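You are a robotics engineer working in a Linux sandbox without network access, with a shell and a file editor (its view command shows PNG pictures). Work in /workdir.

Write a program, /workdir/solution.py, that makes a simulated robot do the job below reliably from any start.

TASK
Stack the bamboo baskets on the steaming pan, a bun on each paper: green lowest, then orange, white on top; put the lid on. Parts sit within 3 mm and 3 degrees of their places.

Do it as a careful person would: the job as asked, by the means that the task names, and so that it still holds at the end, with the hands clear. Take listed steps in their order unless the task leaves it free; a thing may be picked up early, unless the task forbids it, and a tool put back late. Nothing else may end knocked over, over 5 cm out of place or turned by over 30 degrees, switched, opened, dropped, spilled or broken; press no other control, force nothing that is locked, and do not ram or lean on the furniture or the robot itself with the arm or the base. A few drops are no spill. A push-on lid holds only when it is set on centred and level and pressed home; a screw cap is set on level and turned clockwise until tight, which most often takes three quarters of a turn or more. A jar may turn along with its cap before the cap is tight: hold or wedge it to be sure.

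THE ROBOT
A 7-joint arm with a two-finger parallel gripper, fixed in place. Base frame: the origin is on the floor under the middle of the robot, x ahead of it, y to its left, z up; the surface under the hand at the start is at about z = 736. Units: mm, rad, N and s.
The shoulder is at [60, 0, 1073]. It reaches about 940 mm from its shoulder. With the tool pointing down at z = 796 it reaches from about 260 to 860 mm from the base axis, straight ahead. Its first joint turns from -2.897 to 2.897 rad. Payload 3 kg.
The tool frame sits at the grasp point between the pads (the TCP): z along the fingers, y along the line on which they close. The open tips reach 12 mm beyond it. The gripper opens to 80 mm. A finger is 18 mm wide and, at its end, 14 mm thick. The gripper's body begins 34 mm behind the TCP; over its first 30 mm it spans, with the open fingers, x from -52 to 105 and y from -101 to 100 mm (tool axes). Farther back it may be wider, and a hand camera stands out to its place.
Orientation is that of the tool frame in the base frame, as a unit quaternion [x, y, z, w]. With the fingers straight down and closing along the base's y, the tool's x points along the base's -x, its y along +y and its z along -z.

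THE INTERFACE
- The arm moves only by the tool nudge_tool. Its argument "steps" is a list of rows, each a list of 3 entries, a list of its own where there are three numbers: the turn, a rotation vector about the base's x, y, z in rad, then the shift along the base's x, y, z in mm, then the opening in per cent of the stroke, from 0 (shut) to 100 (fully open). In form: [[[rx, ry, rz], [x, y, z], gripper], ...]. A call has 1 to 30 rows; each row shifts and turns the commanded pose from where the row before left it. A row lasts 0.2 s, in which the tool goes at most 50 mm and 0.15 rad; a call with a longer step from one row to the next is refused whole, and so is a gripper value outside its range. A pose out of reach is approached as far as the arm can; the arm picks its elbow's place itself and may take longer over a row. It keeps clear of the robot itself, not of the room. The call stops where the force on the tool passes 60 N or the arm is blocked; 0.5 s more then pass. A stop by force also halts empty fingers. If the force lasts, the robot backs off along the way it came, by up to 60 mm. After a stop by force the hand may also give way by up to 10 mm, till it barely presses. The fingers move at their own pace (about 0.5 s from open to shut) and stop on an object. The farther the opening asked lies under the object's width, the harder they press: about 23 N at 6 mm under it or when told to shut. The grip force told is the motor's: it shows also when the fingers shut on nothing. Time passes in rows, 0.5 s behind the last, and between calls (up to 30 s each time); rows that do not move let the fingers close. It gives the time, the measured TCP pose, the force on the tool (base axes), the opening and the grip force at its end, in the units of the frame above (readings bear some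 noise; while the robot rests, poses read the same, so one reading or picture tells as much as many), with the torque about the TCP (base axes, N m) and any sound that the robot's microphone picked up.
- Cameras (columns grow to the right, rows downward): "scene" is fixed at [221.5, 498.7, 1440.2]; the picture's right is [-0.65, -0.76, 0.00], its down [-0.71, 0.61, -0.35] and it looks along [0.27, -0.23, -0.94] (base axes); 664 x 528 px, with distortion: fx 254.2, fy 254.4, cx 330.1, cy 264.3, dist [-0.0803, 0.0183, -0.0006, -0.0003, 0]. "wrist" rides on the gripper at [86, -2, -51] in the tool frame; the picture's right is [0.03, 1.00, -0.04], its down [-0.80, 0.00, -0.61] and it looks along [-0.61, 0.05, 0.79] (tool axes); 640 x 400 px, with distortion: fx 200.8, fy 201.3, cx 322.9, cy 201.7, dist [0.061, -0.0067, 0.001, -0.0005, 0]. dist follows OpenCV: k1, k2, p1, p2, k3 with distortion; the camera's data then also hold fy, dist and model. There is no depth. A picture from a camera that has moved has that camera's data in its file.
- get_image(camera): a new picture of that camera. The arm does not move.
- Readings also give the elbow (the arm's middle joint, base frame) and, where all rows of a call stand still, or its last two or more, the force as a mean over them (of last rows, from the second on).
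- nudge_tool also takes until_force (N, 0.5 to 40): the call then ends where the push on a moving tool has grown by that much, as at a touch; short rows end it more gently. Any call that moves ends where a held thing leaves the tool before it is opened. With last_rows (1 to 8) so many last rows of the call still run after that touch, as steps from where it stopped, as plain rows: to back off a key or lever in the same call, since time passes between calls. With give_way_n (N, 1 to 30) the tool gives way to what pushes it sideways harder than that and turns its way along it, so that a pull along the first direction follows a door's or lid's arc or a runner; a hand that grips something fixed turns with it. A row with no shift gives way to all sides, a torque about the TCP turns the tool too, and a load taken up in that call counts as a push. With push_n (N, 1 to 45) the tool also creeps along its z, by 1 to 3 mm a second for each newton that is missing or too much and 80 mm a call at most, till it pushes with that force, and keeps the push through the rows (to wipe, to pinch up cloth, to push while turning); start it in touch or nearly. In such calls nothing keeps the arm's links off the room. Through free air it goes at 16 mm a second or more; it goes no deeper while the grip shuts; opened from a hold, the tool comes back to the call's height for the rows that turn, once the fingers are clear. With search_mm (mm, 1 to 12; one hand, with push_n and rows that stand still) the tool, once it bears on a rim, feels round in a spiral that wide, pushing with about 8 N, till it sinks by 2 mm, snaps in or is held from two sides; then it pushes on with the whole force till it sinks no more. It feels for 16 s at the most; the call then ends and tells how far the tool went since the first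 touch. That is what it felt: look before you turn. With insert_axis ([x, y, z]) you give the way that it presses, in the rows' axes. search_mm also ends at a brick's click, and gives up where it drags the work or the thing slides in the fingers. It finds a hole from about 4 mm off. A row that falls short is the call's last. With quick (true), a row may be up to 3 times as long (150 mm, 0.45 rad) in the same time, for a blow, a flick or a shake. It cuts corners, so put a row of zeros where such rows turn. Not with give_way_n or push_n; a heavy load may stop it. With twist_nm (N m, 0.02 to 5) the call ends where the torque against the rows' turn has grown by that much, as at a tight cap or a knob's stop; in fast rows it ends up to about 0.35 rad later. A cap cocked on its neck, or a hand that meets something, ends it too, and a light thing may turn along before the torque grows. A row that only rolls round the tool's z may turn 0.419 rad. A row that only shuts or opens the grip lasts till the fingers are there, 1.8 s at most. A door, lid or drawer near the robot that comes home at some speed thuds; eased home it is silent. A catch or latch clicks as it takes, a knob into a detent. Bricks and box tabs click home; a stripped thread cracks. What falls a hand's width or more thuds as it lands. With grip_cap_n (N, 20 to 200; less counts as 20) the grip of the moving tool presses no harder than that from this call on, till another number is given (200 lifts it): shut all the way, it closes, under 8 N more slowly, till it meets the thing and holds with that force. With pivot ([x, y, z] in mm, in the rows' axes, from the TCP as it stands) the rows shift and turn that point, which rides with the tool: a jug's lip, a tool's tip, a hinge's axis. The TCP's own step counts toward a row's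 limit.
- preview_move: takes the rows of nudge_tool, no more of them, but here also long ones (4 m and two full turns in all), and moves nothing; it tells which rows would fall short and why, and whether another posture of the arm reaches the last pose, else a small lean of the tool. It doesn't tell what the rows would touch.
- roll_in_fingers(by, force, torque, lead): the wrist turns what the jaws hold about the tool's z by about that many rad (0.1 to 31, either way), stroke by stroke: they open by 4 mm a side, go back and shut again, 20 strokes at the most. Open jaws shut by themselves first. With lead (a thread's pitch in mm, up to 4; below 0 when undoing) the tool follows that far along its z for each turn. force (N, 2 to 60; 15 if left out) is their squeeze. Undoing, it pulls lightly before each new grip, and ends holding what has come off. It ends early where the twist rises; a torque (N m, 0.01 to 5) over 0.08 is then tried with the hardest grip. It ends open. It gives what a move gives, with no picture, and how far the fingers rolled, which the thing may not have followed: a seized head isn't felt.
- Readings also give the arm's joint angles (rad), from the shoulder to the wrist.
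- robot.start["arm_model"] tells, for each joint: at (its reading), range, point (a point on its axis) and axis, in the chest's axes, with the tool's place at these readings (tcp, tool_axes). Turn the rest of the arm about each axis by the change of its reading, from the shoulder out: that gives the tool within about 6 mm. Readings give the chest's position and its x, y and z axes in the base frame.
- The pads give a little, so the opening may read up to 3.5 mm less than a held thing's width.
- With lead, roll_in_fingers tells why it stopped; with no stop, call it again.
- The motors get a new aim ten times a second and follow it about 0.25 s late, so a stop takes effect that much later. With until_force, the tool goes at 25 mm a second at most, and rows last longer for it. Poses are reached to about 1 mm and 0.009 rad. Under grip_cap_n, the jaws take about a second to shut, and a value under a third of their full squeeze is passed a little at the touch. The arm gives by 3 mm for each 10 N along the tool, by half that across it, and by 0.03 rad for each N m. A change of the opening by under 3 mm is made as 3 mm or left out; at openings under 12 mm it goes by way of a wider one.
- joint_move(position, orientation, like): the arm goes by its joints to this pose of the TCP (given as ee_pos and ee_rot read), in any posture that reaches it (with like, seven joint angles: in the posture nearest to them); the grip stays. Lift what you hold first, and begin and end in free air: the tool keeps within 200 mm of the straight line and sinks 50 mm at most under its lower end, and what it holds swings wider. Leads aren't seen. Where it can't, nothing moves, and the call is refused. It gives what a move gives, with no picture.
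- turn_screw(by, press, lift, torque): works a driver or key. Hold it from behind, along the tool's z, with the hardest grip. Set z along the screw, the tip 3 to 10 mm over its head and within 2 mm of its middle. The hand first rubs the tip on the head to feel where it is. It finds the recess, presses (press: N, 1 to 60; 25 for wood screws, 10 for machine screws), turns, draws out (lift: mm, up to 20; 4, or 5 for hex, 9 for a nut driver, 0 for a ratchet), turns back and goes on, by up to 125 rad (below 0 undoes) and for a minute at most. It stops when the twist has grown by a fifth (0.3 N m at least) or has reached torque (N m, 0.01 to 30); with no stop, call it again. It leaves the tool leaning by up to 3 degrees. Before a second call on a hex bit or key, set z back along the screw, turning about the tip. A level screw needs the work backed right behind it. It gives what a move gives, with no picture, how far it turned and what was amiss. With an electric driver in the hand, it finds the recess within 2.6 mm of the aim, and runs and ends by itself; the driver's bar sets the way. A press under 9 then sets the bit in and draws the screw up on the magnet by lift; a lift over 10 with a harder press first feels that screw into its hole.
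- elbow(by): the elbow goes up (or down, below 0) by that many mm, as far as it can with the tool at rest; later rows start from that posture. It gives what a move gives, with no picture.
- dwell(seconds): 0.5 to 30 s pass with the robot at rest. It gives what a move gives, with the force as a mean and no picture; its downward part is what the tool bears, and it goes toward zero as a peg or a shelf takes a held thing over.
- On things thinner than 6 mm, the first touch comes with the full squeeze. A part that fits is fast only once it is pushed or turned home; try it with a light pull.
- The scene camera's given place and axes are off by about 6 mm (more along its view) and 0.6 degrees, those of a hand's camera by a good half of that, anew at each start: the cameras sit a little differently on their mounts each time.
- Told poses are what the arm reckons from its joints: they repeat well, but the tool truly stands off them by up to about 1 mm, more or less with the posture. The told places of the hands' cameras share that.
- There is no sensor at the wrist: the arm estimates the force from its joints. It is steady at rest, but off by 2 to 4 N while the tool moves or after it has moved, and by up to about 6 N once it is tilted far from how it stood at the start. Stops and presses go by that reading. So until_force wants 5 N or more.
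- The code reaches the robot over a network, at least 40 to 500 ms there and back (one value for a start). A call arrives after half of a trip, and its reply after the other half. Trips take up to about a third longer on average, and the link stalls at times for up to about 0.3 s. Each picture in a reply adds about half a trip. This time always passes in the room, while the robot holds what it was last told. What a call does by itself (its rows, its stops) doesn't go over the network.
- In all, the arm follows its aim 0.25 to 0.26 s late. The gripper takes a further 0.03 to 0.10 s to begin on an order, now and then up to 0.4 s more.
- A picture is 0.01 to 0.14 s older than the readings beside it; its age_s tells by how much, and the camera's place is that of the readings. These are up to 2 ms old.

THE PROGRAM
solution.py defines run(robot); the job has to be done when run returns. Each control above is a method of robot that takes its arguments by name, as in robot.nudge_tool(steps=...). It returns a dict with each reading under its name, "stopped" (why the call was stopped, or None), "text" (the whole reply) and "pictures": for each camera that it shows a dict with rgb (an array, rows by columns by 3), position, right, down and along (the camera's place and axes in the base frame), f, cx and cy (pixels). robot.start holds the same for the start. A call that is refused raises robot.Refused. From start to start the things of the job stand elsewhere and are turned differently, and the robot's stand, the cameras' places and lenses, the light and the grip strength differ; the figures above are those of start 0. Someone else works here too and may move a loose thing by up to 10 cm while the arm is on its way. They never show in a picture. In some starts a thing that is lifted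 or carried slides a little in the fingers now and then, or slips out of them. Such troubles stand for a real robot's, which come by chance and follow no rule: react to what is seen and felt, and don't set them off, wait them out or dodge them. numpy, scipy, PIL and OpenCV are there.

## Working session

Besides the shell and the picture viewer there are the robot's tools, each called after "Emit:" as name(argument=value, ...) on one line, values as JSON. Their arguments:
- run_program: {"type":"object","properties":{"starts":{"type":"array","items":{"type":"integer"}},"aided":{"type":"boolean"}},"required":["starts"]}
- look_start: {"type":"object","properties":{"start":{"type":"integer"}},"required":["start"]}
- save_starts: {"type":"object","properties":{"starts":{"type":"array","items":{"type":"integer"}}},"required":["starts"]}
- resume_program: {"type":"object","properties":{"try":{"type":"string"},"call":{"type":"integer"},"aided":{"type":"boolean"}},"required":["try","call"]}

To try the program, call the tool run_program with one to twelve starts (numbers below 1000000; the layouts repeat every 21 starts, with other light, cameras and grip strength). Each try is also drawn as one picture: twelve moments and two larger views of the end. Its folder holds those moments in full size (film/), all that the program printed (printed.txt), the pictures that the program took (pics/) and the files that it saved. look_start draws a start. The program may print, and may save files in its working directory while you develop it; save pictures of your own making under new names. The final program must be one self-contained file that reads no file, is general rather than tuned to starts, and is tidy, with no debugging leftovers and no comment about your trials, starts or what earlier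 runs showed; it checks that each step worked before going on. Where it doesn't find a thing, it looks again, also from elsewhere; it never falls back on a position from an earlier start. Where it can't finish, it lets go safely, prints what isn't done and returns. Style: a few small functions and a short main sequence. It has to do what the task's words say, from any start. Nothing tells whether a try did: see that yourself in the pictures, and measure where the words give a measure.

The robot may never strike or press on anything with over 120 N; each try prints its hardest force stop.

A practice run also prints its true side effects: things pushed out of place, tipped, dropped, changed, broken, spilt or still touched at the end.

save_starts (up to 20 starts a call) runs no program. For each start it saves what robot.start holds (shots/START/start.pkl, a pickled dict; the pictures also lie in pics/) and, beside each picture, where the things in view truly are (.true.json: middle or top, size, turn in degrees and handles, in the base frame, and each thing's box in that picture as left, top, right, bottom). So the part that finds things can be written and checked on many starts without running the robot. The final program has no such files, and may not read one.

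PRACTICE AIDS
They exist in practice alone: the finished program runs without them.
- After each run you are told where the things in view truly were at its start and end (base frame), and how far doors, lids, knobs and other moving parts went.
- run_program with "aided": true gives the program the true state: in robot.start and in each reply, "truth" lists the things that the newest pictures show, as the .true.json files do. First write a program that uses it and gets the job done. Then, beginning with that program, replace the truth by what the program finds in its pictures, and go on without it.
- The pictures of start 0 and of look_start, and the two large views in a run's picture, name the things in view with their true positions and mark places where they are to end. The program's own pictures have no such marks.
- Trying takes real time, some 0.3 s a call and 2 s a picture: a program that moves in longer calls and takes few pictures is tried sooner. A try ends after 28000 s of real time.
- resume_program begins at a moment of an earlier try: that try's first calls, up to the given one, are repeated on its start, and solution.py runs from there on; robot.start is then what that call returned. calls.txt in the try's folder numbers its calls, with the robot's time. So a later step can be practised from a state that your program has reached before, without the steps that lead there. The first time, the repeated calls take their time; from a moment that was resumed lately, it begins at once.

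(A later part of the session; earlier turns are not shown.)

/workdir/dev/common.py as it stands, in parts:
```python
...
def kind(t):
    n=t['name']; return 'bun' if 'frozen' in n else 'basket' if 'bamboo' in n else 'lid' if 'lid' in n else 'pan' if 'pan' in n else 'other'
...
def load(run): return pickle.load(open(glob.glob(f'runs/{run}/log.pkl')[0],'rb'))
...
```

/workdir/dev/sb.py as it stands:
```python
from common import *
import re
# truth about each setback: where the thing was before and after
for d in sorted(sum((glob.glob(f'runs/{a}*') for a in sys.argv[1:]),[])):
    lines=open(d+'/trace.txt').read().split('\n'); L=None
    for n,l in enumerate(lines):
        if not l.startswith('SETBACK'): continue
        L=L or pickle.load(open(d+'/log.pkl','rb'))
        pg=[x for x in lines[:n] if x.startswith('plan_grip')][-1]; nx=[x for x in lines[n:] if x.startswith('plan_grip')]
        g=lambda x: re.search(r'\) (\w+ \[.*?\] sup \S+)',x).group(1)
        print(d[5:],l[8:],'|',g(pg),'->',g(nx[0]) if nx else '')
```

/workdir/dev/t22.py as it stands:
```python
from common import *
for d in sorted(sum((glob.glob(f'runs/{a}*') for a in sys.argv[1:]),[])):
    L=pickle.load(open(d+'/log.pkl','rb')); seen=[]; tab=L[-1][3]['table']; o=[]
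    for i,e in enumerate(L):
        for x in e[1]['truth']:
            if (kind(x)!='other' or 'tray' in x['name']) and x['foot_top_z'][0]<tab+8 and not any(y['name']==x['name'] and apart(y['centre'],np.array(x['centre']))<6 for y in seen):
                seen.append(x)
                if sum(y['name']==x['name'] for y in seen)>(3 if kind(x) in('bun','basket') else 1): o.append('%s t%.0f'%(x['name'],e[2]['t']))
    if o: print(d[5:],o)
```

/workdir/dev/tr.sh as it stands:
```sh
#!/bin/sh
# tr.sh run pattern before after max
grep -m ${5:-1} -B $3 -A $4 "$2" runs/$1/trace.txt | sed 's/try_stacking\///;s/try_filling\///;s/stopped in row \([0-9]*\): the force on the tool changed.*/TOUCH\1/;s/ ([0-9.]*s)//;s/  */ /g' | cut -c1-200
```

```bash
cd /workdir && cat dev/vis.py
```

```text
"""Stacks three bamboo baskets with buns on the steaming pan and puts the lid on.

Lengths are in mm, angles in rad. The shapes are those of a kit of nominal size. The kit's
real scale, the table's height and the hand camera's mounting error are measured on the pan.
"""
import itertools
from collections import namedtuple
from contextlib import suppress
from dataclasses import dataclass, field, replace

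import cv2
import numpy as np
from numpy.linalg import norm
from scipy import ndimage
from scipy.optimize import least_squares
from scipy.spatial import cKDTree
from scipy.spatial.distance import cdist
from scipy.spatial.transform import Rotation

LAYERS = ("green", "orange", "white")
PROFILES = {  # the (radius, height) of circles on each kind of thing
    "pan": [(85.6, 58), (68, 64)],
    "basket": [(75, 0.5), (74.5, 22), (75, 44), (68.5, 50), (65, 50), (65, 42), (65, 34), (65, 24)],
    "lid": [(75, 0.5), (75, 18), (55, 23), (35, 27), (12, 52), (9, 55)],
    "bun": [(14, 1), (17.3, 5), (18.5, 10), (18, 15), (16, 19), (12, 23), (4, 30)],
}
HOLES = np.concatenate([18 * k * np.exp(2j * np.pi * np.arange(6 * k) / (6 * k)) for k in (1, 2, 3)])
PAPERS = np.array([[36 * np.cos(a), 36 * np.sin(a), 12] for a in np.radians([90, 210, 330])])
PAPER_RADIUS, BUN_MIDDLE = 22, 11
PLATE_HEIGHT, FLOOR_HEIGHT, BASKET_PITCH, TRAY_FLOOR, TRAY_RIM = 58, 12, 44, 4, 11.5
FINGER = [(9, 15, -7, 12.2), (10, 18.5, -12, -7), (10, 22, -17, -12), (10.5, 26, -34, -17)]
HAND = [([-21, -102, -110], [21, 102, -34]), ([-54, -25, -110], [-21, 25, -45]), ([72, -22, -110], [118, 22, -46]),
        ([21, -12, -110], [72, 12, -68]), ([-50, -95, -170], [50, 95, -100]), ([-48, -48, -290], [48, 48, -170])]
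ROUGH_TABLE = 738
PLAUSIBLE, SURE = 0.6, 0.74  # the support needed to confirm a known thing, and to believe in a new one
PLEATED = 0.85  # the support that a round thing gets only if it has a bun's pleats
UP = np.array([0.0, 0.0, 1.0])


# ---------------------------------------------------------------- geometry

def turn(vector):
    return Rotation.from_rotvec(vector).as_matrix()


def heading(angle):
    return np.stack([np.cos(angle), np.sin(angle), np.zeros_like(angle)], -1)


def circle(radius, height, count):
    return radius * heading(np.arange(count) * 2 * np.pi / count) + height * UP


def grid(centre, half, step):
    """A square of level points around the centre."""
    x, y = np.mgrid[-half:half + step:step, -half:half + step:step]
    return np.stack([x, y, 0 * x], -1) + centre


def apart(a, b):
    """The distance as seen from above."""
    return norm((np.asarray(a) - b)[..., :2], axis=-1)


@dataclass(eq=False)
class Thing:
    kind: str
    pos: np.ndarray  # the middle of its foot
    scale: float
    rot: np.ndarray = field(default_factory=lambda: np.eye(3))
    colour: str = ""
    support: float = 0.0  # the share of its edges that the last picture bore out

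    def at(self, points):
        return self.pos + self.scale * np.asarray(points, float) @ self.rot.T

    def surface(self):
        count = 48 if self.kind == "bun" else 96
        return self.at(np.concatenate([circle(r, z, count) for r, z in PROFILES[self.kind]]))

    def overlaps(self, other):
        return apart(self.pos, other.pos) < 0.8 * self.scale * sum(max(PROFILES[t.kind])[0] for t in (self, other))

    def carried(self, shift, rot):
        """The thing after a turn about the origin and a shift."""
        return replace(self, pos=shift + rot @ self.pos, rot=rot @ self.rot)

    def levelled(self, height):
        return replace(self, pos=np.r_[self.pos[:2], height], rot=turn(np.arctan2(*self.rot[1::-1, 0]) * UP))


def hand_boxes(opening):
    """The lower and upper corners of boxes that enclose the hand, in tool axes; the fingers come first."""
    fingers = [np.sort([[-half, side * opening / 2, back], [half, side * (opening / 2 + thick), front]], axis=0)
               for side in (1, -1) for half, thick, back, front in FINGER]
    return np.array(fingers + HAND, float)


# ---------------------------------------------------------------- seeing

class View:
    """A picture with its camera model, corrected by a shift and turn on the mount and by colour gains."""

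    def __init__(self, picture, mount=np.zeros(6), gains=1.0):
        axes = np.array([picture["right"], picture["down"], picture["along"]], float).T
        self.picture = picture
        self.pos = picture["position"] + axes @ mount[:3]
        self.rot = axes @ turn(mount[3:])
        self.focal = np.array([picture["f"], picture.get("fy", picture["f"])])
        self.centre = np.array([picture["cx"], picture["cy"]])
        self.dist = np.array(picture.get("dist", np.zeros(5)), float)
        self.rgb = np.minimum(picture["rgb"] * np.float32(gains), 255)
        self.clear = np.ones(self.rgb.shape[:2], np.float32)

    def project(self, points):
        local = (points - self.pos) @ self.rot
        x, y = np.moveaxis(local[..., :2] / np.maximum(local[..., 2:], 1.0), -1, 0)
        k1, k2, p1, p2, k3 = self.dist
        r2 = np.minimum(x * x + y * y, 5.0)
        gain = 1 + r2 * (k1 + r2 * (k2 + r2 * k3)) + 2 * np.clip(p1 * y + p2 * x, -0.1, 0.1)
        return np.stack([x * gain + p2 * r2, y * gain + p1 * r2], -1) * self.focal + self.centre

    def rays(self, pixels):
        bent = ((pixels - self.centre) / self.focal).reshape(-1, 1, 2)
        flat = cv2.undistortPoints(bent, np.eye(3), self.dist)[:, 0]
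        return np.c_[flat, np.ones(len(flat))] @ self.rot.T

    @staticmethod
    def read(image, pixels):
        table = pixels.astype(np.float32).reshape(len(pixels), -1, 2)
        return cv2.remap(image, table, None, cv2.INTER_LINEAR).reshape(pixels.shape[:-1] + image.shape[2:])

    def colours(self, points):
        return self.read(self.rgb, self.project(points))

    def shows(self, points):
        return self.read(self.clear, self.project(points)) > 0.99

    def overlooks(self, points):
        """Whether the points are seen steeply enough to be placed well."""
        return apart(points, self.pos) < 1.7 * (self.pos[2] - points[..., 2])

    def without(self, solids):
        """The same view with these convex solids, each given by points, masked out."""
        masked = object.__new__(View)
        masked.__dict__.update(self.__dict__, clear=self.clear.copy())
        for points in solids:
            hull = cv2.convexHull(np.round(self.project(points)).astype(np.int32))
            cv2.fillConvexPoly(masked.clear, hull, 0)
            cv2.polylines(masked.clear, [hull], True, 0, 3)
        return masked


def warmth(rgb):
    """High on bamboo; about zero or below on paper, metal and the table."""
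    return (rgb[..., 0] - rgb[..., 2]) / (rgb[..., 0] + rgb[..., 2] + 20)


def peaks(score, least, size):
    """The indices of the local maxima over a least value, best first."""
    found = np.argwhere((score == ndimage.maximum_filter(score, size)) & (score > least))
    return sorted(map(tuple, found), key=lambda index: -score[index])


def meeting_point(origin_a, ray_a, origin_b, ray_b):
    """The point of ray b that is nearest to ray a, and by how much the rays miss."""
    a, b = np.linalg.lstsq(np.c_[ray_a, -ray_b], origin_b - origin_a, rcond=None)[0]
    return origin_b + b * ray_b, norm(origin_a + a * ray_a - origin_b - b * ray_b)


def dark_spots(view, centre, half, step):
    """Spots like the pan's holes in a level square, as complex numbers x + iy."""
    points = grid(centre, half, step)
    grey = view.colours(points).mean(-1)
    plain = cv2.morphologyEx(grey, cv2.MORPH_CLOSE, np.ones((int(11 / step) | 1,) * 2))
    depth = plain - grey
    dark = (depth > 0.15 * plain + 5) & (depth > 0.5 * ndimage.maximum_filter(depth, int(9 / step)))
    _, _, stats, middles = cv2.connectedComponentsWithStats(dark.astype(np.uint8))
    sizes = stats[:, 2:4] * step
    xy = points[0, 0, :2] + step * middles[(sizes.min(1) > 3.5) & (sizes.max(1) < 13), ::-1]
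    return xy[:, 0] + 1j * xy[:, 1]


def see_pan(view, centre, half, step):
    """The pan whose plate is as high as the centre and the places of the holes that were seen; else None."""
    spots = dark_spots(view, centre, half, step)
    tree = cKDTree(np.c_[spots.real, spots.imag])
    a, b = spots[tree.query_pairs(44, output_type="ndarray")].T
    guesses = ((a + b)[:, None] / 2 + (a - b)[:, None] / 36 * HOLES)[abs(a - b) > 29]
    if not len(guesses):
        return None
    misses, nearest = tree.query(np.stack([guesses.real, guesses.imag], -1))
    best = np.minimum(misses, 4).sum(1).argmin()
    hit = misses[best] < 4
    if hit.sum() < 24:
        return None
    holes = spots[nearest[best, hit]]
    spin, middle = np.polyfit(HOLES[hit], holes, 1)
    pan = Thing("pan", np.array([middle.real, middle.imag, centre[2] - PLATE_HEIGHT * abs(spin)]),
                abs(spin), turn(np.angle(spin) * UP))
    return pan, np.c_[holes.real, holes.imag, np.full(len(holes), centre[2])]


def fit_mount(sightings):
    """The camera's mounting error, the pan and the misfit in px, from several (view, pan, holes)."""
    first = sightings[0][1]
    pattern = np.c_[HOLES.real, HOLES.imag, np.full(len(HOLES), PLATE_HEIGHT)]
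    matches = [(view.picture, view.project(holes), cKDTree(replace(pan, rot=first.rot).at(pattern)).query(holes)[1])
               for view, pan, holes in sightings]

    def moved(x):
        return replace(first, pos=first.pos + x[6:9], scale=first.scale + x[9], rot=turn(x[10] * UP) @ first.rot)

    def errors(x):
        misses = [View(picture, x[:6]).project(moved(x).at(pattern[which])) - pixels
                  for picture, pixels, which in matches]
        return np.r_[x[:3] / 4, x[3:6] / 0.01, np.concatenate(misses).ravel()]

    result = least_squares(errors, np.zeros(11), x_scale="jac", loss="soft_l1", f_scale=0.5)
    return result.x[:6], moved(result.x), np.percentile(abs(result.fun), 90)


def white_balance(sightings):
    """The colour gains that make the pan's plate grey."""
    metal = np.concatenate([view.colours(pan.at(circle(45, PLATE_HEIGHT, 40))) for view, pan, _ in sightings])
    tint = np.median((metal + 1) / (metal[:, 1:2] + 1), axis=0)
    return tint.max() / tint


def in_open(view, basket, points):
    """Which points in a basket the camera sees over its rim."""
    eye, local = ((p - basket.pos) @ basket.rot / basket.scale for p in (view.pos, points))
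    crossing = local + (eye - local) * (50 - local[..., 2:]) / (eye[2] - local[..., 2:])
    return (norm(crossing[..., :2], axis=-1) < 63) & view.shows(points)


def turned_to_papers(view, basket):
    """The basket turned about its axis so that its papers lie where the picture is white."""
    discs = (PAPERS[:, None] + np.r_[circle(10, 0, 8), circle(19, 0, 24)]).reshape(-1, 3)

    def whiteness(guess):
        points = guess.at(discs)
        rgb = view.colours(points)
        return ((np.clip((0.12 - warmth(rgb)) * 12, -1, 1) - (rgb[:, 0] < 60)) * in_open(view, guess, points)).sum()

    turns = np.radians(sorted(range(-60, 60, 3), key=abs))
    return max((replace(basket, rot=basket.rot @ turn(a * UP)) for a in turns), key=whiteness)


def model_edges(view, thing):
    """The visible points on a thing's outline and papers, with normals in the picture that lead off it."""
    def normals(points):
        pixels = view.project(points)
        along = np.roll(pixels, 1, 0) - np.roll(pixels, -1, 0)
        across = along[:, ::-1] * [1, -1] / (norm(along, axis=1, keepdims=True) + 1e-9)
        return across * np.sign((across * (pixels - pixels.mean(0))).sum(1, keepdims=True))

    surface = thing.surface()
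    outline = surface[cv2.convexHull(view.project(surface).astype(np.float32), returnPoints=False)[:, 0]]
    edges = [np.c_[outline, normals(outline)][view.shows(outline)]]
    if thing.kind == "basket":
        for paper in PAPERS:
            rim = thing.at(paper + circle(PAPER_RADIUS, 0, 30))
            edges.append(np.c_[rim, -normals(rim)][in_open(view, thing, rim)])
    return np.hsplit(np.concatenate(edges), [3])


def picture_edges(view, pixels, normals, reach, bamboo):
    """How far along each normal the picture has an edge, whether it has one, and whether it could show one."""
    steps = np.arange(-reach - 1.5, reach + 1.6, 0.5)
    line = pixels[:, None] + normals[:, None] * steps[:, None]
    strip = view.read(view.rgb, line)
    if bamboo and reach > 2.5:
        slope = -ndimage.gaussian_filter1d(np.clip(warmth(strip), 0, 0.22), 2, axis=1, order=1) / 0.006
    elif bamboo:
        slope = -ndimage.gaussian_filter1d(strip[..., 0] - strip[..., 2], 1.2, axis=1, order=1) / 2
    else:
        slope = norm(ndimage.gaussian_filter1d(strip, 1.2, axis=1, order=1) @ (2.5 * np.eye(3) - 0.5), axis=-1) / 2.5
    clear = ndimage.minimum_filter1d(view.read(view.clear, line) > 0.99, 7, axis=1)
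    slope, middle = slope * clear, len(steps) // 2
    best = (slope * np.exp(-0.5 * (steps / reach) ** 2))[:, 2:-2].argmax(1) + 2
    rows = np.arange(len(best))
    best = best + np.argmax([slope[rows, best + k] for k in (-1, 0, 1)], axis=0) - 1
    before, top, after = (slope[rows, best + k] for k in (-1, 0, 1))
    fine = np.clip((after - before) / np.maximum(2 * top - before - after, 1e-6), -1, 1)
    telling = clear[:, middle - 1:middle + 2].all(1) & ((warmth(strip[:, middle:]).min(1) < 0.15) | (not bamboo))
    return steps[best] + 0.25 * fine, telling & (top > np.maximum(1, np.maximum(before, after))), telling


def match_edges(view, thing, reach):
    """For each point on a thing's edges: its px per step of six motions, and what the picture has there."""
    points, normals = model_edges(view, thing)
    if len(points) < 16:
        return np.zeros((1, 6)), np.zeros(1), *np.zeros((2, 1), bool)
    pixels = view.project(points)
    motions = [*np.eye(3), *(np.cross(axis, points - thing.pos) / 60 for axis in np.eye(3))]
    rates = np.array([((view.project(points + motion) - pixels) * normals).sum(1) for motion in motions]).T
    return rates, *picture_edges(view, pixels, normals, reach, thing.kind in ("basket", "lid"))


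def fit(views, thing, slack=8, free=False):
    """The thing moved by up to about slack onto its edges in the pictures: level, or also free to rise and tilt."""
    used = np.array([1, 1, free, free, free, thing.kind == "basket"])
    moved, px_per_mm = np.zeros(6), views[0].focal[0] / norm(thing.pos - views[0].pos)
    for reach in np.maximum(slack * px_per_mm * np.array([1, 0.7, 0.4, 0.2, 0, 0]), 2.0):
        rates, offsets, found, telling = map(np.concatenate, zip(*(match_edges(v, thing, reach) for v in views)))
        rates, change = rates * used, np.zeros(6)
        for spread in reach * np.array([1, 0.5, 0.3, 0.3, 0.3]):
            weighted = rates.T * found / (1 + ((offsets - rates @ change) / spread) ** 2) ** 2
            change = np.linalg.solve(weighted @ rates + 0.3 * np.eye(6), weighted @ offsets - 0.3 * moved)
        moved += change
        borne_out = found & (abs(offsets - rates @ change) < 1.2)
        thing = replace(thing, pos=thing.pos + change[:3], rot=turn(change[3:] / 60) @ thing.rot,
                        support=borne_out.mean() / max(telling.mean(), 0.6))
    return thing


def distinct(guesses):
    """The plausible guesses that overlap no better one."""
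    things = []
    for guess in sorted(guesses, key=lambda thing: -thing.support):
        if guess.support > PLAUSIBLE and not any(guess.overlaps(other) for other in things):
            things.append(guess)
    return things


def is_woven(view, lid):
    """Whether the picture is evenly straw-coloured where the lid's top would be."""
    top = lid.at(np.concatenate([circle(r, 25, 40) for r in (25, 35, 45, 55)]))
    red, green, _ = view.colours(top)[view.shows(top)].T
    return len(red) > 100 and np.percentile(red, 6) > 0.58 * np.percentile(red, 90) and green.sum() > 0.65 * red.sum()


def see_bamboo(view, centre, half, scale):
    """The baskets and lids that stand as high as the centre, in a square around it."""
    points = grid(centre + 30 * UP, half + 100, 4)
    warm = np.clip((warmth(view.colours(points)) - 0.03) / 0.07, 0, 1)
    radii = apart(grid(UP, 100, 4), UP) / scale
    wall, around = abs(radii - 66) < 7, abs(radii - 85) < 7
    score = cv2.filter2D(warm, -1, wall / wall.sum() - 0.5 * around / around.sum()) * view.overlooks(points)
    things = []
    for index in peaks(score, 0.4, 15):
        foot = points[index] - 30 * UP
        lid = fit([view], Thing("lid", foot, scale), 25)
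        basket = fit([view], turned_to_papers(view, fit([view], Thing("basket", foot, scale), 25)))
        if basket.support > lid.support:
            things.append(basket)
        elif is_woven(view, lid):
            things.append(lid)
    return distinct(things)


def pleats(view, bun, shifts):
    """For each shift of a bun, the share of the texture on it that is pleats winding up to its top."""
    radii = np.arange(5, 16)
    heights = np.interp(radii, [4, 7, 12, 16], [27.5, 26, 23.7, 19])
    rings = np.array([circle(r, z, 96) @ turn(0.002 * max(r - 7, 0) ** 2 * UP).T for r, z in zip(radii, heights)])
    waves = np.fft.rfft(np.log(view.colours(bun.at(rings) + shifts[:, None, None]).mean(-1) + 10))
    return (abs(waves[..., 13:16].mean(1)) ** 2).sum(-1) / ((abs(waves[..., 4:]) ** 2).mean(1).sum(-1) + 1e-4)


def fit_bun(view, bun):
    """The bun moved onto its pleats, where they show, and onto its outline; both count as support."""
    shifts = grid(np.zeros(3), 10, 1.25).reshape(-1, 3)
    shares = pleats(view, bun, shifts)
    shift, slack = (shifts[shares.argmax()], 0) if shares.max() > 0.3 else (0, 3)
    bun = fit([view], replace(bun, pos=bun.pos + shift), slack)
    colour = bun_colour(np.median(view.colours(bun.at(circle(10, 24, 24))), axis=0))
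    return replace(bun, colour=colour, support=0.8 * bun.support + 0.6 * shares.max())


def bun_colour(rgb):
    red, green, blue = rgb + 5
    if green < 1.26 * blue and red < 1.5 * blue:
        return "white"
    return "green" if green > 0.97 * red else "orange"


def see_buns(view, centre, half, scale):
    """The buns that stand about as high as the centre, in a square around it."""
    middles = grid(centre + BUN_MIDDLE * scale * UP, half, 2.5)
    sight = middles - view.pos
    side = np.cross(sight, [1, 0, 0])
    axes = [a / norm(a, axis=-1, keepdims=True) for a in (side, np.cross(sight, side))]
    spokes = np.stack([x * axes[0] + y * axes[1] for x, y, _ in circle(1, 0, 24)], 2)
    inner, outer = (view.project(middles[:, :, None] + (17.7 * scale + d) * spokes) for d in (-2.5, 2.5))
    inside, outside = (np.log(view.read(view.rgb, pixels) + 15) for pixels in (inner, outer))
    contrast = norm((inside - outside) @ (2.5 * np.eye(3) - 0.5), axis=-1) * view.read(view.clear, outer)
    mottling = norm((inside - inside.mean(-1, keepdims=True)).std(2), axis=-1)
    score = (contrast / (contrast + 0.3)).mean(2) - mottling - ~view.overlooks(middles)
    feet = middles - BUN_MIDDLE * scale * UP
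    return distinct([fit_bun(view, Thing("bun", feet[index], scale)) for index in peaks(score, 0.3, 5)[:24]])


def is_table(view, points):
    red, green, blue = np.moveaxis(view.colours(points) + 10, -1, 0)
    return (green > 1.1 * red) & (blue > 0.97 * red)


def is_on_table(view, bun):
    return is_table(view, bun.at(circle(26, 5, 24))).mean() > 0.55


def see_tray_rim(view, bun):
    """Points on and beyond the tray's rim around a bun; none if it lies on the bare table."""
    if is_on_table(view, bun):
        return np.empty((0, 3))
    points = grid(bun.at((TRAY_RIM - TRAY_FLOOR) * UP), 48, 2)
    beyond = ndimage.binary_opening(is_table(view, points), np.ones((2, 2)))
    return points[ndimage.binary_dilation(beyond, apart(grid(UP, 8, 2), UP) < 8.5)]


def stereo_points(first, second):
    """The places of corners that two nearby views both show."""
    a, b = (view.rgb.mean(-1).astype(np.uint8) for view in (first, second))
    mask = cv2.erode(first.clear, np.ones((15, 15))).astype(np.uint8)
    corners = cv2.goodFeaturesToTrack(a, 900, 0.02, 4, mask=mask)
    if corners is None:
        return []
    guesses = second.project(first.pos + 500 * first.rays(corners))[:, None].astype(np.float32, order="C")
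    matches, tracked, _ = cv2.calcOpticalFlowPyrLK(a, b, corners, guesses, winSize=(13, 13), maxLevel=2,
                                                   flags=cv2.OPTFLOW_USE_INITIAL_FLOW)
    pairs = itertools.compress(zip(first.rays(corners), second.rays(matches)), tracked[:, 0])
    meetings = [meeting_point(first.pos, one, second.pos, other) for one, other in pairs]
    return [point for point, miss in meetings if miss < 2.5]


def board_through(points, table):
    """Points all over the steep board, such as a leaflet, on which most of the given points lie."""
    if len(points) < 20:
        return np.empty((0, 3))
    a, b, c = np.random.default_rng(0).choice(points, (3, 500))
    normals = np.cross(b - a, c - a)
    normals /= norm(normals, axis=1, keepdims=True) + 1e-9
    near = (abs(points @ normals.T - (a * normals).sum(1)) < 8) & (apart(normals, 0) > 0.6)
    points = points[near[:, near.sum(0).argmax()]]
    points = points[cKDTree(points).query_ball_point(points, 45, return_length=True) > 3]
    if len(points) < 20:
        return np.empty((0, 3))
    middle = points.mean(0)
    normal = np.linalg.svd(points - middle)[2][2]
    across = np.cross(UP, normal) / apart(normal, 0)
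    slope = np.cross(normal, across) / apart(normal, 0)
    ends = (points - middle) @ across
    along, rise = np.mgrid[ends.min() - 12:ends.max() + 20:10, table - middle[2]:points[:, 2].max() - middle[2] + 40:10]
    return middle + along.reshape(-1, 1) * across + rise.reshape(-1, 1) * slope
```

```bash
cd /workdir && cat runs/014_start47/printed.txt | tail -30; dev/tr.sh 014_start47 SETBACK 6 12 | cut -c1-220 | head -120; python3 dev/t22.py 014; python3 dev/sb.py 014; ls runs/014_start47
```

```text
Trying again: the basket is not where it was.
Trying again: the bun is not where it was.
Stopped, as no basket was found. Not done: the basket for the orange buns, the orange buns, the basket for the white buns, the white buns, the lid.
 #51 t108 find/look/travel/swing n20 [ 51. 613.4 902.2] miss [-0.1 -0.1 0.4] 0.005 F [ 0.5 -2.4 0.2] w 20.5 0.2 
 #52 PIC 21 find/look
note seen B known BBLgggooowww
plan_grip basket [103. 592.2 731.9] sup 0.84 tilt 0.0 err [ 0. 0.2 -0.3] ttilt 0 value 12.0 twist 0.87 pitch/roll [0.0, 0.0] stretch 464
 #53 t113 pick/travel/swing n9 [ 60.5 541. 814.7] miss [ 0.3 -0.1 0.2] 0.007 F [-1.3 -1. 0.9] w 28.5 0.2 
 #54 PIC 22 pick
SETBACK the basket is not where it was
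 #55 t118 on_top/look/travel/swing n21 [521.2 445.2 937.1] miss [-0.2 0. 0.5] 0.006 F [-0.4 -1.8 0.7] w 28.5 0.1 
 #56 PIC 23 on_top/look
see_top pan [545.4 394.9 731.9] sup 0.00 tilt 0.0 err [ 0.4 -0.1 -0.6] ttilt 0 diff [1.3 1.9]
on_top None
 #57 t124 find/look/travel/swing n20 [ 50.3 610.9 901.5] miss [-0.3 -0. -0.3] 0.004 F [ 0.3 -1.8 -0.4] w 28.5 0.0 
 #58 PIC 24 find/look
note seen known BLgggooowww
 #59 t131 find/look/travel/swing n22 [610.2 609. 901.7] miss [ 0.1 -0.2 -0.1] 0.002 F [-0.2 -1.5 1.7] w 28.5 0.2 
 #60 PIC 25 find/look
note seen B known BLgggooowww
plan_grip basket [665. 605.8 731.9] sup 0.96 tilt 0.0 err [ 0. -0.2 -0.3] ttilt 0 value 11.0 twist 2.60 pitch/roll [0.3, 0.0] stretch 695
 #61 t136 pick/travel/swing n8 [676.2 540.1 816.9] miss [-0.4 -0.1 0.3] 0.004 F [-0.3 -1.5 0.3] w 28.5 0.1 
014_start15 ['small bamboo basket t457']
014_start47 ['small bamboo basket t118', 'frozen green bun t192']
014_start50 ['frozen green bun t203']
014_start55 ['frozen orange bun t382']
014_start59 ['frozen green bun t214']
014_start15 the basket slipped out of the fingers | basket [113.5 569.3 743.3] sup 0.96 -> basket [417.8 495.5 743.3] sup 0.96
014_start47 the basket is not where it was | basket [103.  592.2 731.9] sup 0.84 -> basket [665.  605.8 731.9] sup 0.96
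014_start47 the bun is not where it was | greenbun [697.1  76.6 735.7] sup 1.14 -> greenbun [634.9 127.2 735.7] sup 1.05
014_start50 the bun is not where it was | greenbun [ 494.1 -426.4  738.8] sup 1.13 -> greenbun [ 461.8 -367.5  738.8] sup 1.10
014_start55 the fingers missed the bun | orangebun [760.   96.  737.9] sup 1.17 -> orangebun [764.4  20.4 737.9] sup 1.14
014_start59 the bun is not where it was | greenbun [ 453.  -668.1  734.7] sup 1.20 -> greenbun [ 471.2 -616.3  734.7] sup 1.19
calls.txt
film
film.png
log.pkl
pics
printed.txt
solution.py
trace.txt
```

```bash
cd /workdir && cat dev/log.py dev/common.py dev/show.py dev/t22.py dev/build.sh
```

```text
# ---- development logging
import pickle, traceback, sys, time
np.set_printoptions(precision=1, suppress=True, linewidth=200)
_run = run
Thing.tilt = property(lambda s: np.arccos(min(s.rot[2, 2], 1.0)))
LOG = []; TRUTH = []; OUT = open("trace.txt", "w"); CALLS = [0]
def say(*a): print(*a, file=OUT, flush=True)
def _kind(t):
    n = t['name']; return 'bun' if 'frozen' in n else 'basket' if 'bamboo' in n else 'lid' if 'basket lid' in n else 'pan' if 'steaming' in n else 'other'
def desc(t):
    if not isinstance(t, Thing): return str(t)
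    s = '%s%s %s sup %.2f tilt %.1f' % (t.colour, t.kind, t.pos, t.support, np.degrees(t.tilt))
    T = [x for x in TRUTH if _kind(x) == t.kind]
    if T:
        c = t.at([0, 0, {'bun': 15.2, 'basket': 25, 'lid': 27.5, 'pan': 32}[t.kind]]); x = min(T, key=lambda x: norm(c - x['centre']))
        s += ' err %s ttilt %s' % (c - x['centre'], x['tilt'])
    return s
def chain():
    return '/'.join(f.name for f in traceback.extract_stack()[:-2] if f.name in dir(Job) + dir(Arm) and f.name not in ('repeat', 'send', 'follow', 'view'))
class Proxy:
    def __init__(s, r): s.r = r; s.start = r.start; s.Refused = r.Refused; s.last = r.start
    def __getattr__(s, n): CALLS[0] += 1; return getattr(s.r, n)
    def nudge_tool(s, steps, **k):
        aim = np.array(s.last['ee_pos']) + np.sum([x[1] for x in steps], 0); R = Rotation.from_quat(s.last['ee_rot'])
        for x in steps: R = Rotation.from_rotvec(x[0]) * R
        l = s.last = s.r.nudge_tool(steps=steps, **k); CALLS[0] += 1
        say('   #%d t%.0f %s n%d' % (CALLS[0], l['t'], chain(), len(steps)), np.array(l['ee_pos']), 'miss', l['ee_pos'] - aim, '%.3f' % (R.inv() * Rotation.from_quat(l['ee_rot'])).magnitude(), 'F', np.array(l['wrist_force']), 'w', l['width'], l['gripper_force'], l['stopped'] or '', l.get('sound') or '')
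        return l
    def joint_move(s, **k):
        CALLS[0] += 1; q = s.last['joint angles']
        try: s.last = s.r.joint_move(**k)
        except s.Refused as e: say('UNWIND refused', e); raise
        say('UNWIND', np.array(q), np.array(s.last['joint angles']), np.array(s.last['ee_pos']) - k['position'], 't', s.last['t']); return s.last
    def get_image(s, camera):
        r = s.r.get_image(camera=camera); CALLS[0] += 1; TRUTH[:] = r.get('truth', []); j = JOB[0]
        LOG.append((chain(), r, {k: v for k, v in s.last.items() if k != 'pictures'}, dict(call=CALLS[0], mount=j.arm.mount, gains=j.arm.gains, tray_rim=j.tray_rim, table=j.table, scale=j.scale, leaflet=j.leaflet, opening=j.arm.opening, load=j.arm.load and dict(vars(j.arm.load)), **{k: [dict(vars(t)) for t in getattr(j, k)] for k in ('stack', 'buns', 'loose')})))
        say('   #%d PIC %d %s' % (CALLS[0], len(LOG) - 1, chain()))
        return r
JOB = [None]
def wrap(cls, name, after):
    f = getattr(cls, name)
    def g(self, *a, **k):
        t = time.process_time(); r = f(self, *a, **k); m = after(self, r, *a)
        if m: say(name, '(%.1fs)' % (time.process_time() - t), m)
        return r
    setattr(cls, name, g)
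wrap(Job, '__init__', lambda s, r, *a: JOB.__setitem__(0, s))
wrap(Job, 'calibrate', lambda s, r: 'scale %.3f table %.1f %s %s' % (s.scale, s.table, s.arm.mount[:3], desc(s.stack[0])))
wrap(Job, 'find_leaflet', lambda s, r: '%d %s' % (len(s.leaflet), s.leaflet[[0, -1]].ravel() if len(s.leaflet) else ''))
wrap(Job, 'note', lambda s, r, v: 'seen %s known %s' % tuple(''.join(sorted((t.colour or t.kind.upper())[0] for t in x)) for x in (r, s.loose)))
wrap(Job, 'plan_grip', lambda s, r, t, p: '%s value %.1f %s' % (desc(t), r[0], '' if r[2] is None else 'twist %.2f pitch/roll %s stretch %.0f' % (twist(t.pos + r[1], r[2]), np.round(Rotation.from_matrix(r[2] @ DOWN).as_euler('ZYX')[1:], 2).tolist(), stretch(t.pos + r[1], r[2]))))
wrap(Job, 'see_top', lambda s, r, v: desc(r) + (' diff %s' % (r.pos - s.stack[-1].pos)[:2] if r else ''))
wrap(Job, 'on_top', lambda s, r, k: desc(r) + (' off %s axis %s %s proud %.1f PAN %s' % (r.pos - s.seat(k).pos, s.off_axis(r)[:2], s.is_seated(r), r.at(circle(70, 0, 24))[:, 2].max() - s.seat(k).pos[2], desc(s.stack[0])) if r else ''))
wrap(Job, 'inspect_basket', lambda s, r, *a: ''.join('\n      %s off %.1f' % (desc(b), apart(s.stack[-1].at(PAPERS), b.pos).min()) for b in s.buns) or 'none')
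wrap(Arm, 'hold', lambda s, r, t: '%s local %s' % (desc(t), s.load.pos))
_si = Setback.__init__
Setback.__init__ = lambda s, m: (say('SETBACK', m), _si(s, m))[1]
Stuck.__init__ = lambda s, m: (say('STUCK', m), _si(s, m))[1]
def run(robot):
    try: _run(Proxy(robot))
    except Exception: say(traceback.format_exc()); print('CRASH', traceback.format_exc()[-300:])
    pickle.dump(LOG, open('log.pkl', 'wb'))
import pickle,glob,time,sys,itertools
from full import *
np.set_printoptions(precision=2,suppress=True,linewidth=200)
cal=pickle.load(open('dev/cal.pkl','rb'))
def corners(box): return np.array(list(itertools.product(*box.T)))
def wview(r,l,m):
    v=View(r['pictures']['wrist'],m); R=Rotation.from_quat(l['ee_rot']).as_matrix()
    return v.without([corners(b)@R.T+l['ee_pos'] for b in hand_boxes(l['width'])[:8]]+[corners(np.array([[-21,-102,-60],[21,102,-34]]))@R.T+l['ee_pos']])
def kind(t):
    n=t['name']; return 'bun' if 'frozen' in n else 'basket' if 'bamboo' in n else 'lid' if 'lid' in n else 'pan' if 'pan' in n else 'other'
def draw(v,things,z=1):
    im=cv2.resize((v.rgb*(.5+.5*v.clear[...,None])).astype(np.uint8),None,fx=z,fy=z,interpolation=cv2.INTER_CUBIC)
    for t in things:
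        p,n=model_edges(v,t)
        for q in (v.project(p)+.5)*z-.5: cv2.circle(im,tuple(np.round(q).astype(int)),0 if z==1 else 1,{'basket':(255,0,0),'lid':(0,0,255),'bun':(255,0,255),'pan':(0,255,0)}[t.kind],-1)
    return im
def save(ims,name='dev/v1.png',cols=2):
    ims=list(ims)
    while len(ims)%cols: ims.append(ims[0]*0)
    cv2.imwrite(name,np.vstack([np.hstack(ims[i:i+cols]) for i in range(0,len(ims),cols)])[...,::-1])
class Fake:
    Refused=KeyError
    def __init__(s,e): s.start=e[2]; s.e=e
    def get_image(s,camera): return s.e[1]
def load(run): return pickle.load(open(glob.glob(f'runs/{run}/log.pkl')[0],'rb'))
def job_at(e):
    j=Job(Fake(e)); d=e[3]; j.arm.mount=d['mount']; j.table=d['table']; j.arm.gains=d.get('gains',1.); j.tray_rim=d.get('tray_rim',j.tray_rim); j.scale=d['scale']; j.leaflet=d['leaflet']; j.arm.opening=d['opening']; j.arm.load=d['load'] and Thing(**d['load'])
    for k in ('stack','buns','loose'): setattr(j,k,[Thing(**t) for t in d[k]])
    return j
def crop(v,c,things=(),half=85,z=2):
    im=np.pad(draw(v,things,z),((600,600),(600,600),(0,0))); x,y=np.clip((v.project(c)*z+600).astype(int),half*z,[im.shape[1]-half*z,im.shape[0]-half*z]); h=half*z
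    return im[y-h:y+h,x-h:x+h].copy()
Thing.tilt = property(lambda s: np.arccos(min(s.rot[2, 2], 1.0)))
from common import *
ims=[]; C={}
for a in sys.argv[1:]:
    run,I=a.split(':'); L=C.setdefault(run,None) or load(run); C[run]=L
    for i in map(int,I.split(',')):
        j=job_at(L[i]); v=j.arm.view(); ims.append(cv2.putText(draw(v,j.stack[-1:]+j.buns+[t for t in j.loose if v.overlooks(t.pos)]+([j.arm.held()] if j.arm.load else [])),f'{run} {i}',(5,15),0,.5,(255,255,0)))
        print(i,L[i][0],'twist %.2f'%twist(j.arm.pos,j.arm.rot),Rotation.from_matrix(j.arm.rot@DOWN).as_euler('ZYX')[1:])
save(ims)
from common import *
for d in sorted(sum((glob.glob(f'runs/{a}*') for a in sys.argv[1:]),[])):
    L=pickle.load(open(d+'/log.pkl','rb')); seen=[]; tab=L[-1][3]['table']; o=[]
    for i,e in enumerate(L):
        for x in e[1]['truth']:
            if (kind(x)!='other' or 'tray' in x['name']) and x['foot_top_z'][0]<tab+8 and not any(y['name']==x['name'] and apart(y['centre'],np.array(x['centre']))<6 for y in seen):
                seen.append(x)
                if sum(y['name']==x['name'] for y in seen)>(3 if kind(x) in('bun','basket') else 1): o.append('%s t%.0f'%(x['name'],e[2]['t']))
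    if o: print(d[5:],o)
#!/bin/sh
cd /workdir; if [ "$1" = final ]; then cat dev/vis.py dev/act.py > solution.py; else cat dev/vis.py dev/act.py dev/log.py > solution.py; fi; cat dev/vis.py dev/act.py > dev/full.py; python3 -c "import ast;ast.parse(open('solution.py').read())"; wc -l solution.py
```

```bash
cd /workdir && python3 dev/show.py 014_start47:21,22,24,25 && python3 - <<'E'
import sys; sys.path.insert(0,'dev')
from common import *
L=load('014_start47')
for i in (20,21,22,24,25,len(L)-1):
    print(i,L[i][0],L[i][2]['t'])
    for x in L[i][1]['truth']:
        if kind(x) in('basket','lid'): print('   ',x['name'],x['centre'],x['tilt'],x['foot_top_z'])
E
```

```text
21 try_stacking/find/look twist 1.22 [0.35 0.01]
22 try_stacking/pick twist 0.87 [ 0.   -0.01]
24 try_stacking/find/look twist 1.21 [ 0.35 -0.  ]
25 try_stacking/find/look twist 2.25 [0.35 0.  ]
20 try_stacking/on_top/look 102.1
    small bamboo basket [577.0, 455.0, 897.0] 35 [821.0, 973.0]
    small bamboo basket [665.0, 606.0, 756.0] 0 [732.0, 780.0]
    small bamboo basket [103.0, 592.0, 756.0] 0 [732.0, 780.0]
    woven basket lid [345.0, 696.0, 758.0] 0 [732.0, 784.0]
21 try_stacking/find/look 107.6
    small bamboo basket [82.0, 660.0, 862.0] 36 [785.0, 938.0]
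    small bamboo basket [665.0, 606.0, 756.0] 0 [732.0, 780.0]
    small bamboo basket [103.0, 592.0, 756.0] 0 [732.0, 780.0]
    woven basket lid [345.0, 696.0, 758.0] 0 [732.0, 784.0]
22 try_stacking/pick 113.0
    small bamboo basket [107.0, 598.0, 800.0] 5 [769.0, 832.0]
    small bamboo basket [665.0, 606.0, 756.0] 0 [732.0, 780.0]
    small bamboo basket [106.0, 587.0, 756.0] 0 [732.0, 780.0]
    woven basket lid [345.0, 696.0, 758.0] 0 [732.0, 784.0]
24 try_stacking/find/look 123.7
    small bamboo basket [145.0, 615.0, 799.0] 8 [762.0, 836.0]
    small bamboo basket [665.0, 606.0, 756.0] 0 [732.0, 780.0]
    small bamboo basket [113.0, 591.0, 756.0] 0 [732.0, 780.0]
    woven basket lid [345.0, 696.0, 758.0] 0 [732.0, 784.0]
25 try_stacking/find/look 131.2
    small bamboo basket [145.0, 615.0, 799.0] 8 [762.0, 836.0]
    small bamboo basket [665.0, 606.0, 756.0] 0 [732.0, 780.0]
    small bamboo basket [113.0, 591.0, 756.0] 0 [732.0, 780.0]
    woven basket lid [345.0, 696.0, 758.0] 0 [732.0, 784.0]
72 try_stacking/find/sweep/look 512.6
    small bamboo basket [145.0, 615.0, 799.0] 8 [762.0, 836.0]
    small bamboo basket [544.0, 396.0, 811.0] 0 [787.0, 835.0]
    small bamboo basket [113.0, 591.0, 756.0] 0 [732.0, 780.0]
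    woven basket lid [345.0, 696.0, 758.0] 0 [732.0, 784.0]
```

View /workdir/dev/v1.png

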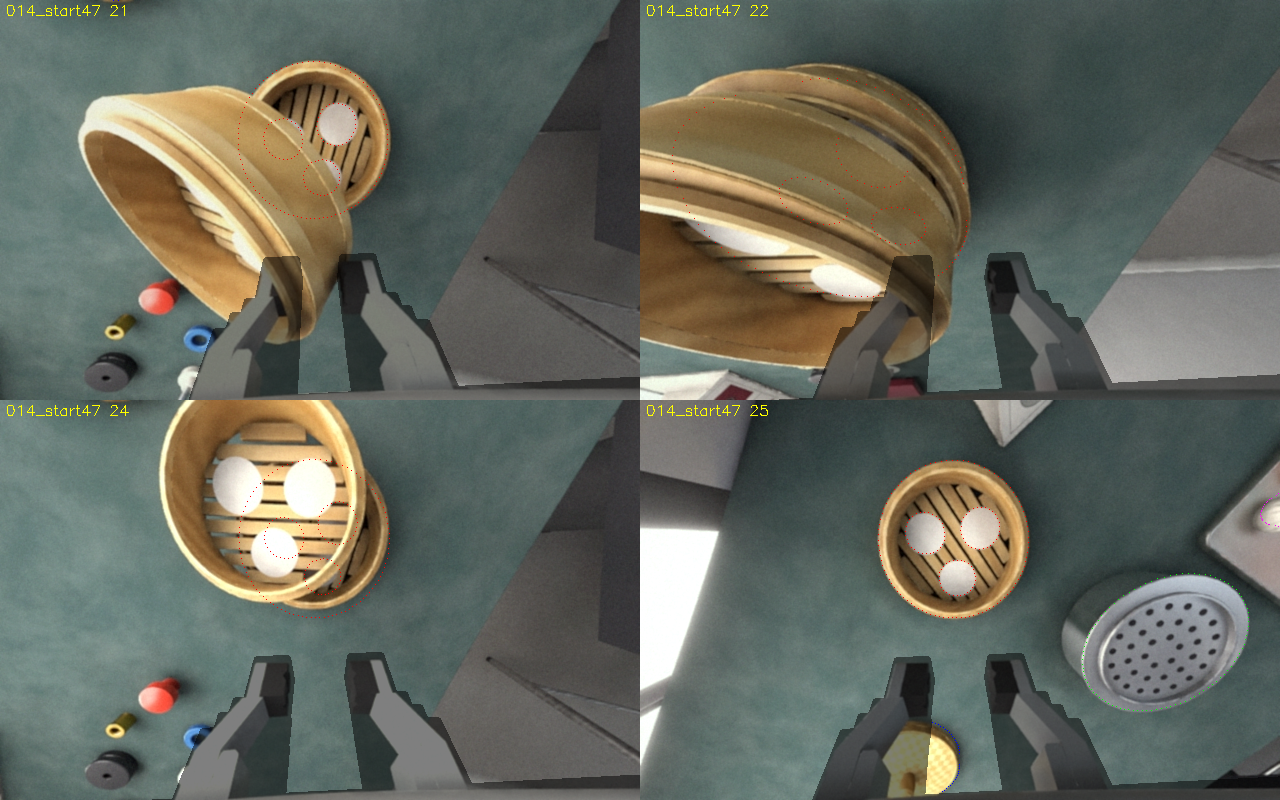

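View /workdir/runs/014_start47/film.png

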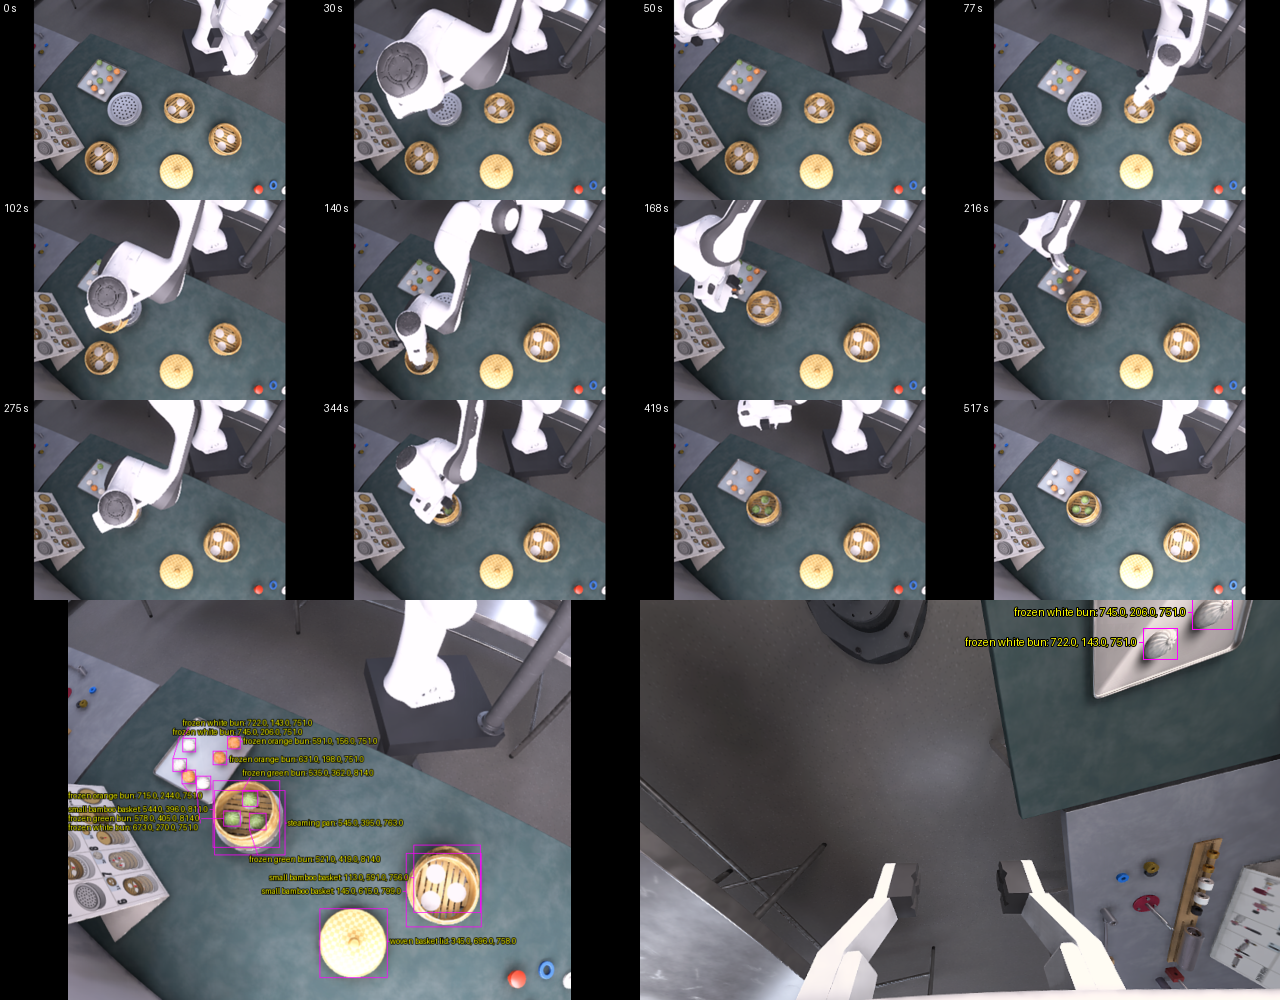

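```bash
cd /workdir && grep -n "PIC 16" runs/014_start47/trace.txt; sed -n '/PIC 16/,/PIC 21/p' runs/014_start47/trace.txt | cut -c1-230; python3 dev/show.py 014_start47:18,19,20
```

```text
39:   #34 PIC 16 try_stacking/on_top/look
   #34 PIC 16 try_stacking/on_top/look
see_top (0.1s) pan [544.1 393.  731.9] sup 0.00 tilt 0.0 err [ 0.1  0.  -0.6] ttilt 0 diff [-0.  0.]
on_top (0.1s) None
   #35 t72 try_stacking/find/look/travel/swing n13 [246.  451.6 902.1] miss [-0.5 -0.3  0.3] 0.002 F [-0.7 -0.7  0.9] w 80.0 0.1  
   #36 PIC 17 try_stacking/find/look
note (1.8s) seen BBL known BBBLgggooowww
plan_grip (0.1s) basket [288.4 413.7 731.9] sup 0.96 tilt 0.0 err [ 0.4 -0.3 -0.3] ttilt 0 value 12.0 twist 0.95 pitch/roll [0.0, 0.0] stretch 343
   #37 t76 try_stacking/pick/travel/swing n8 [230.7 380.5 814.3] miss [ 0.   0.1 -0.2] 0.003 F [ 0.6 -0.9  0. ] w 28.2 0.0  
   #38 PIC 18 try_stacking/pick
   #39 t80 try_stacking/pick/lower n13 [230.8 380.3 768.8] miss [ 0.1 -0.1  0.7] 0.002 F [ 0.4 -1.1  0.9] w 28.2 0.0  
   #40 t82 try_stacking/pick/grip n1 [231.3 381.  769.5] miss [0.5 0.7 0.7] 0.010 F [-0.9 -1.7  1.7] w 8.3 39.4  
hold (0.0s) basket [289.2 414.2 731.9] sup 0.96 tilt 0.0 err [ 1.2  0.2 -0.3] ttilt 0 local [ -0.1 -66.3  38.2]
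   #41 t84 try_stacking/pick/rise n6 [230.9 380.3 779.8] miss [-0.4 -0.7 -1.7] 0.013 F [-0.9 -1.5 -1.9] w 8.3 40.1  
   #42 t88 try_stacking/aim_at_seat/travel/swing n18 [617.2 459.1 862. ] miss [-0.2  0.6  0.7] 0.005 F [ 0.3 -1.8 -2. ] w 8.3 40.4  
   #43 PIC 19 try_stacking/aim_at_seat
hold (0.0s) basket [667.7 502.8 824.9] sup 0.80 tilt 0.9 err [ 0.7  0.2 -0.3] ttilt 1 local [  0.6 -66.4  37.9]
see_top (0.1s) pan [543.  393.4 731.9] sup 0.00 tilt 0.0 err [-1.   0.4 -0.6] ttilt 0 diff [-1.1  0.4]
   #44 t91 try_stacking/put/travel/swing n8 [493.7 348.5 846.3] miss [ 0.  -0.2 -0.6] 0.010 F [ 0.7 -0.8 -2.1] w 8.3 39.9  
   #45 t93 try_stacking/put/set_down/lower n6 [494.1 348.8 833.3] miss [0.4 0.1 0.6] 0.002 F [-0.6 -1.6  1.7] w 8.3 40.1  
   #46 t96 try_stacking/put/set_down/lower n9 [493.6 349.  823.8] miss [-0.1  0.3  1.6] 0.009 F [ 0.6 -1.5  4.5] w 8.3 40.5  
   #47 t98 try_stacking/put/set_down/grip n1 [493.6 349.2 824. ] miss [0.  0.2 0.2] 0.003 F [ 1.4 -0.5  1.4] w 20.5 0.6  
   #48 t100 try_stacking/put/set_down/rise n6 [493.  348.4 866.2] miss [-0.6 -0.8 -2.8] 0.009 F [-0.4 -2.1 -2.5] w 20.5 0.1  
   #49 t102 try_stacking/on_top/look/travel/swing n9 [521.8 445.3 936.5] miss [ 0.4  0.1 -0.1] 0.004 F [ 0.6 -2.5 -0.5] w 20.5 0.2  
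   #50 PIC 20 try_stacking/on_top/look
see_top (0.1s) None
on_top (0.3s) None
   #51 t108 try_stacking/find/look/travel/swing n20 [ 51.  613.4 902.2] miss [-0.1 -0.1  0.4] 0.005 F [ 0.5 -2.4  0.2] w 20.5 0.2  
   #52 PIC 21 try_stacking/find/look
18 try_stacking/pick twist 0.94 [-0. -0.]
19 try_stacking/aim_at_seat twist 1.61 [ 0.01 -0.01]
20 try_stacking/on_top/look twist 1.21 [ 0.35 -0.  ]
```

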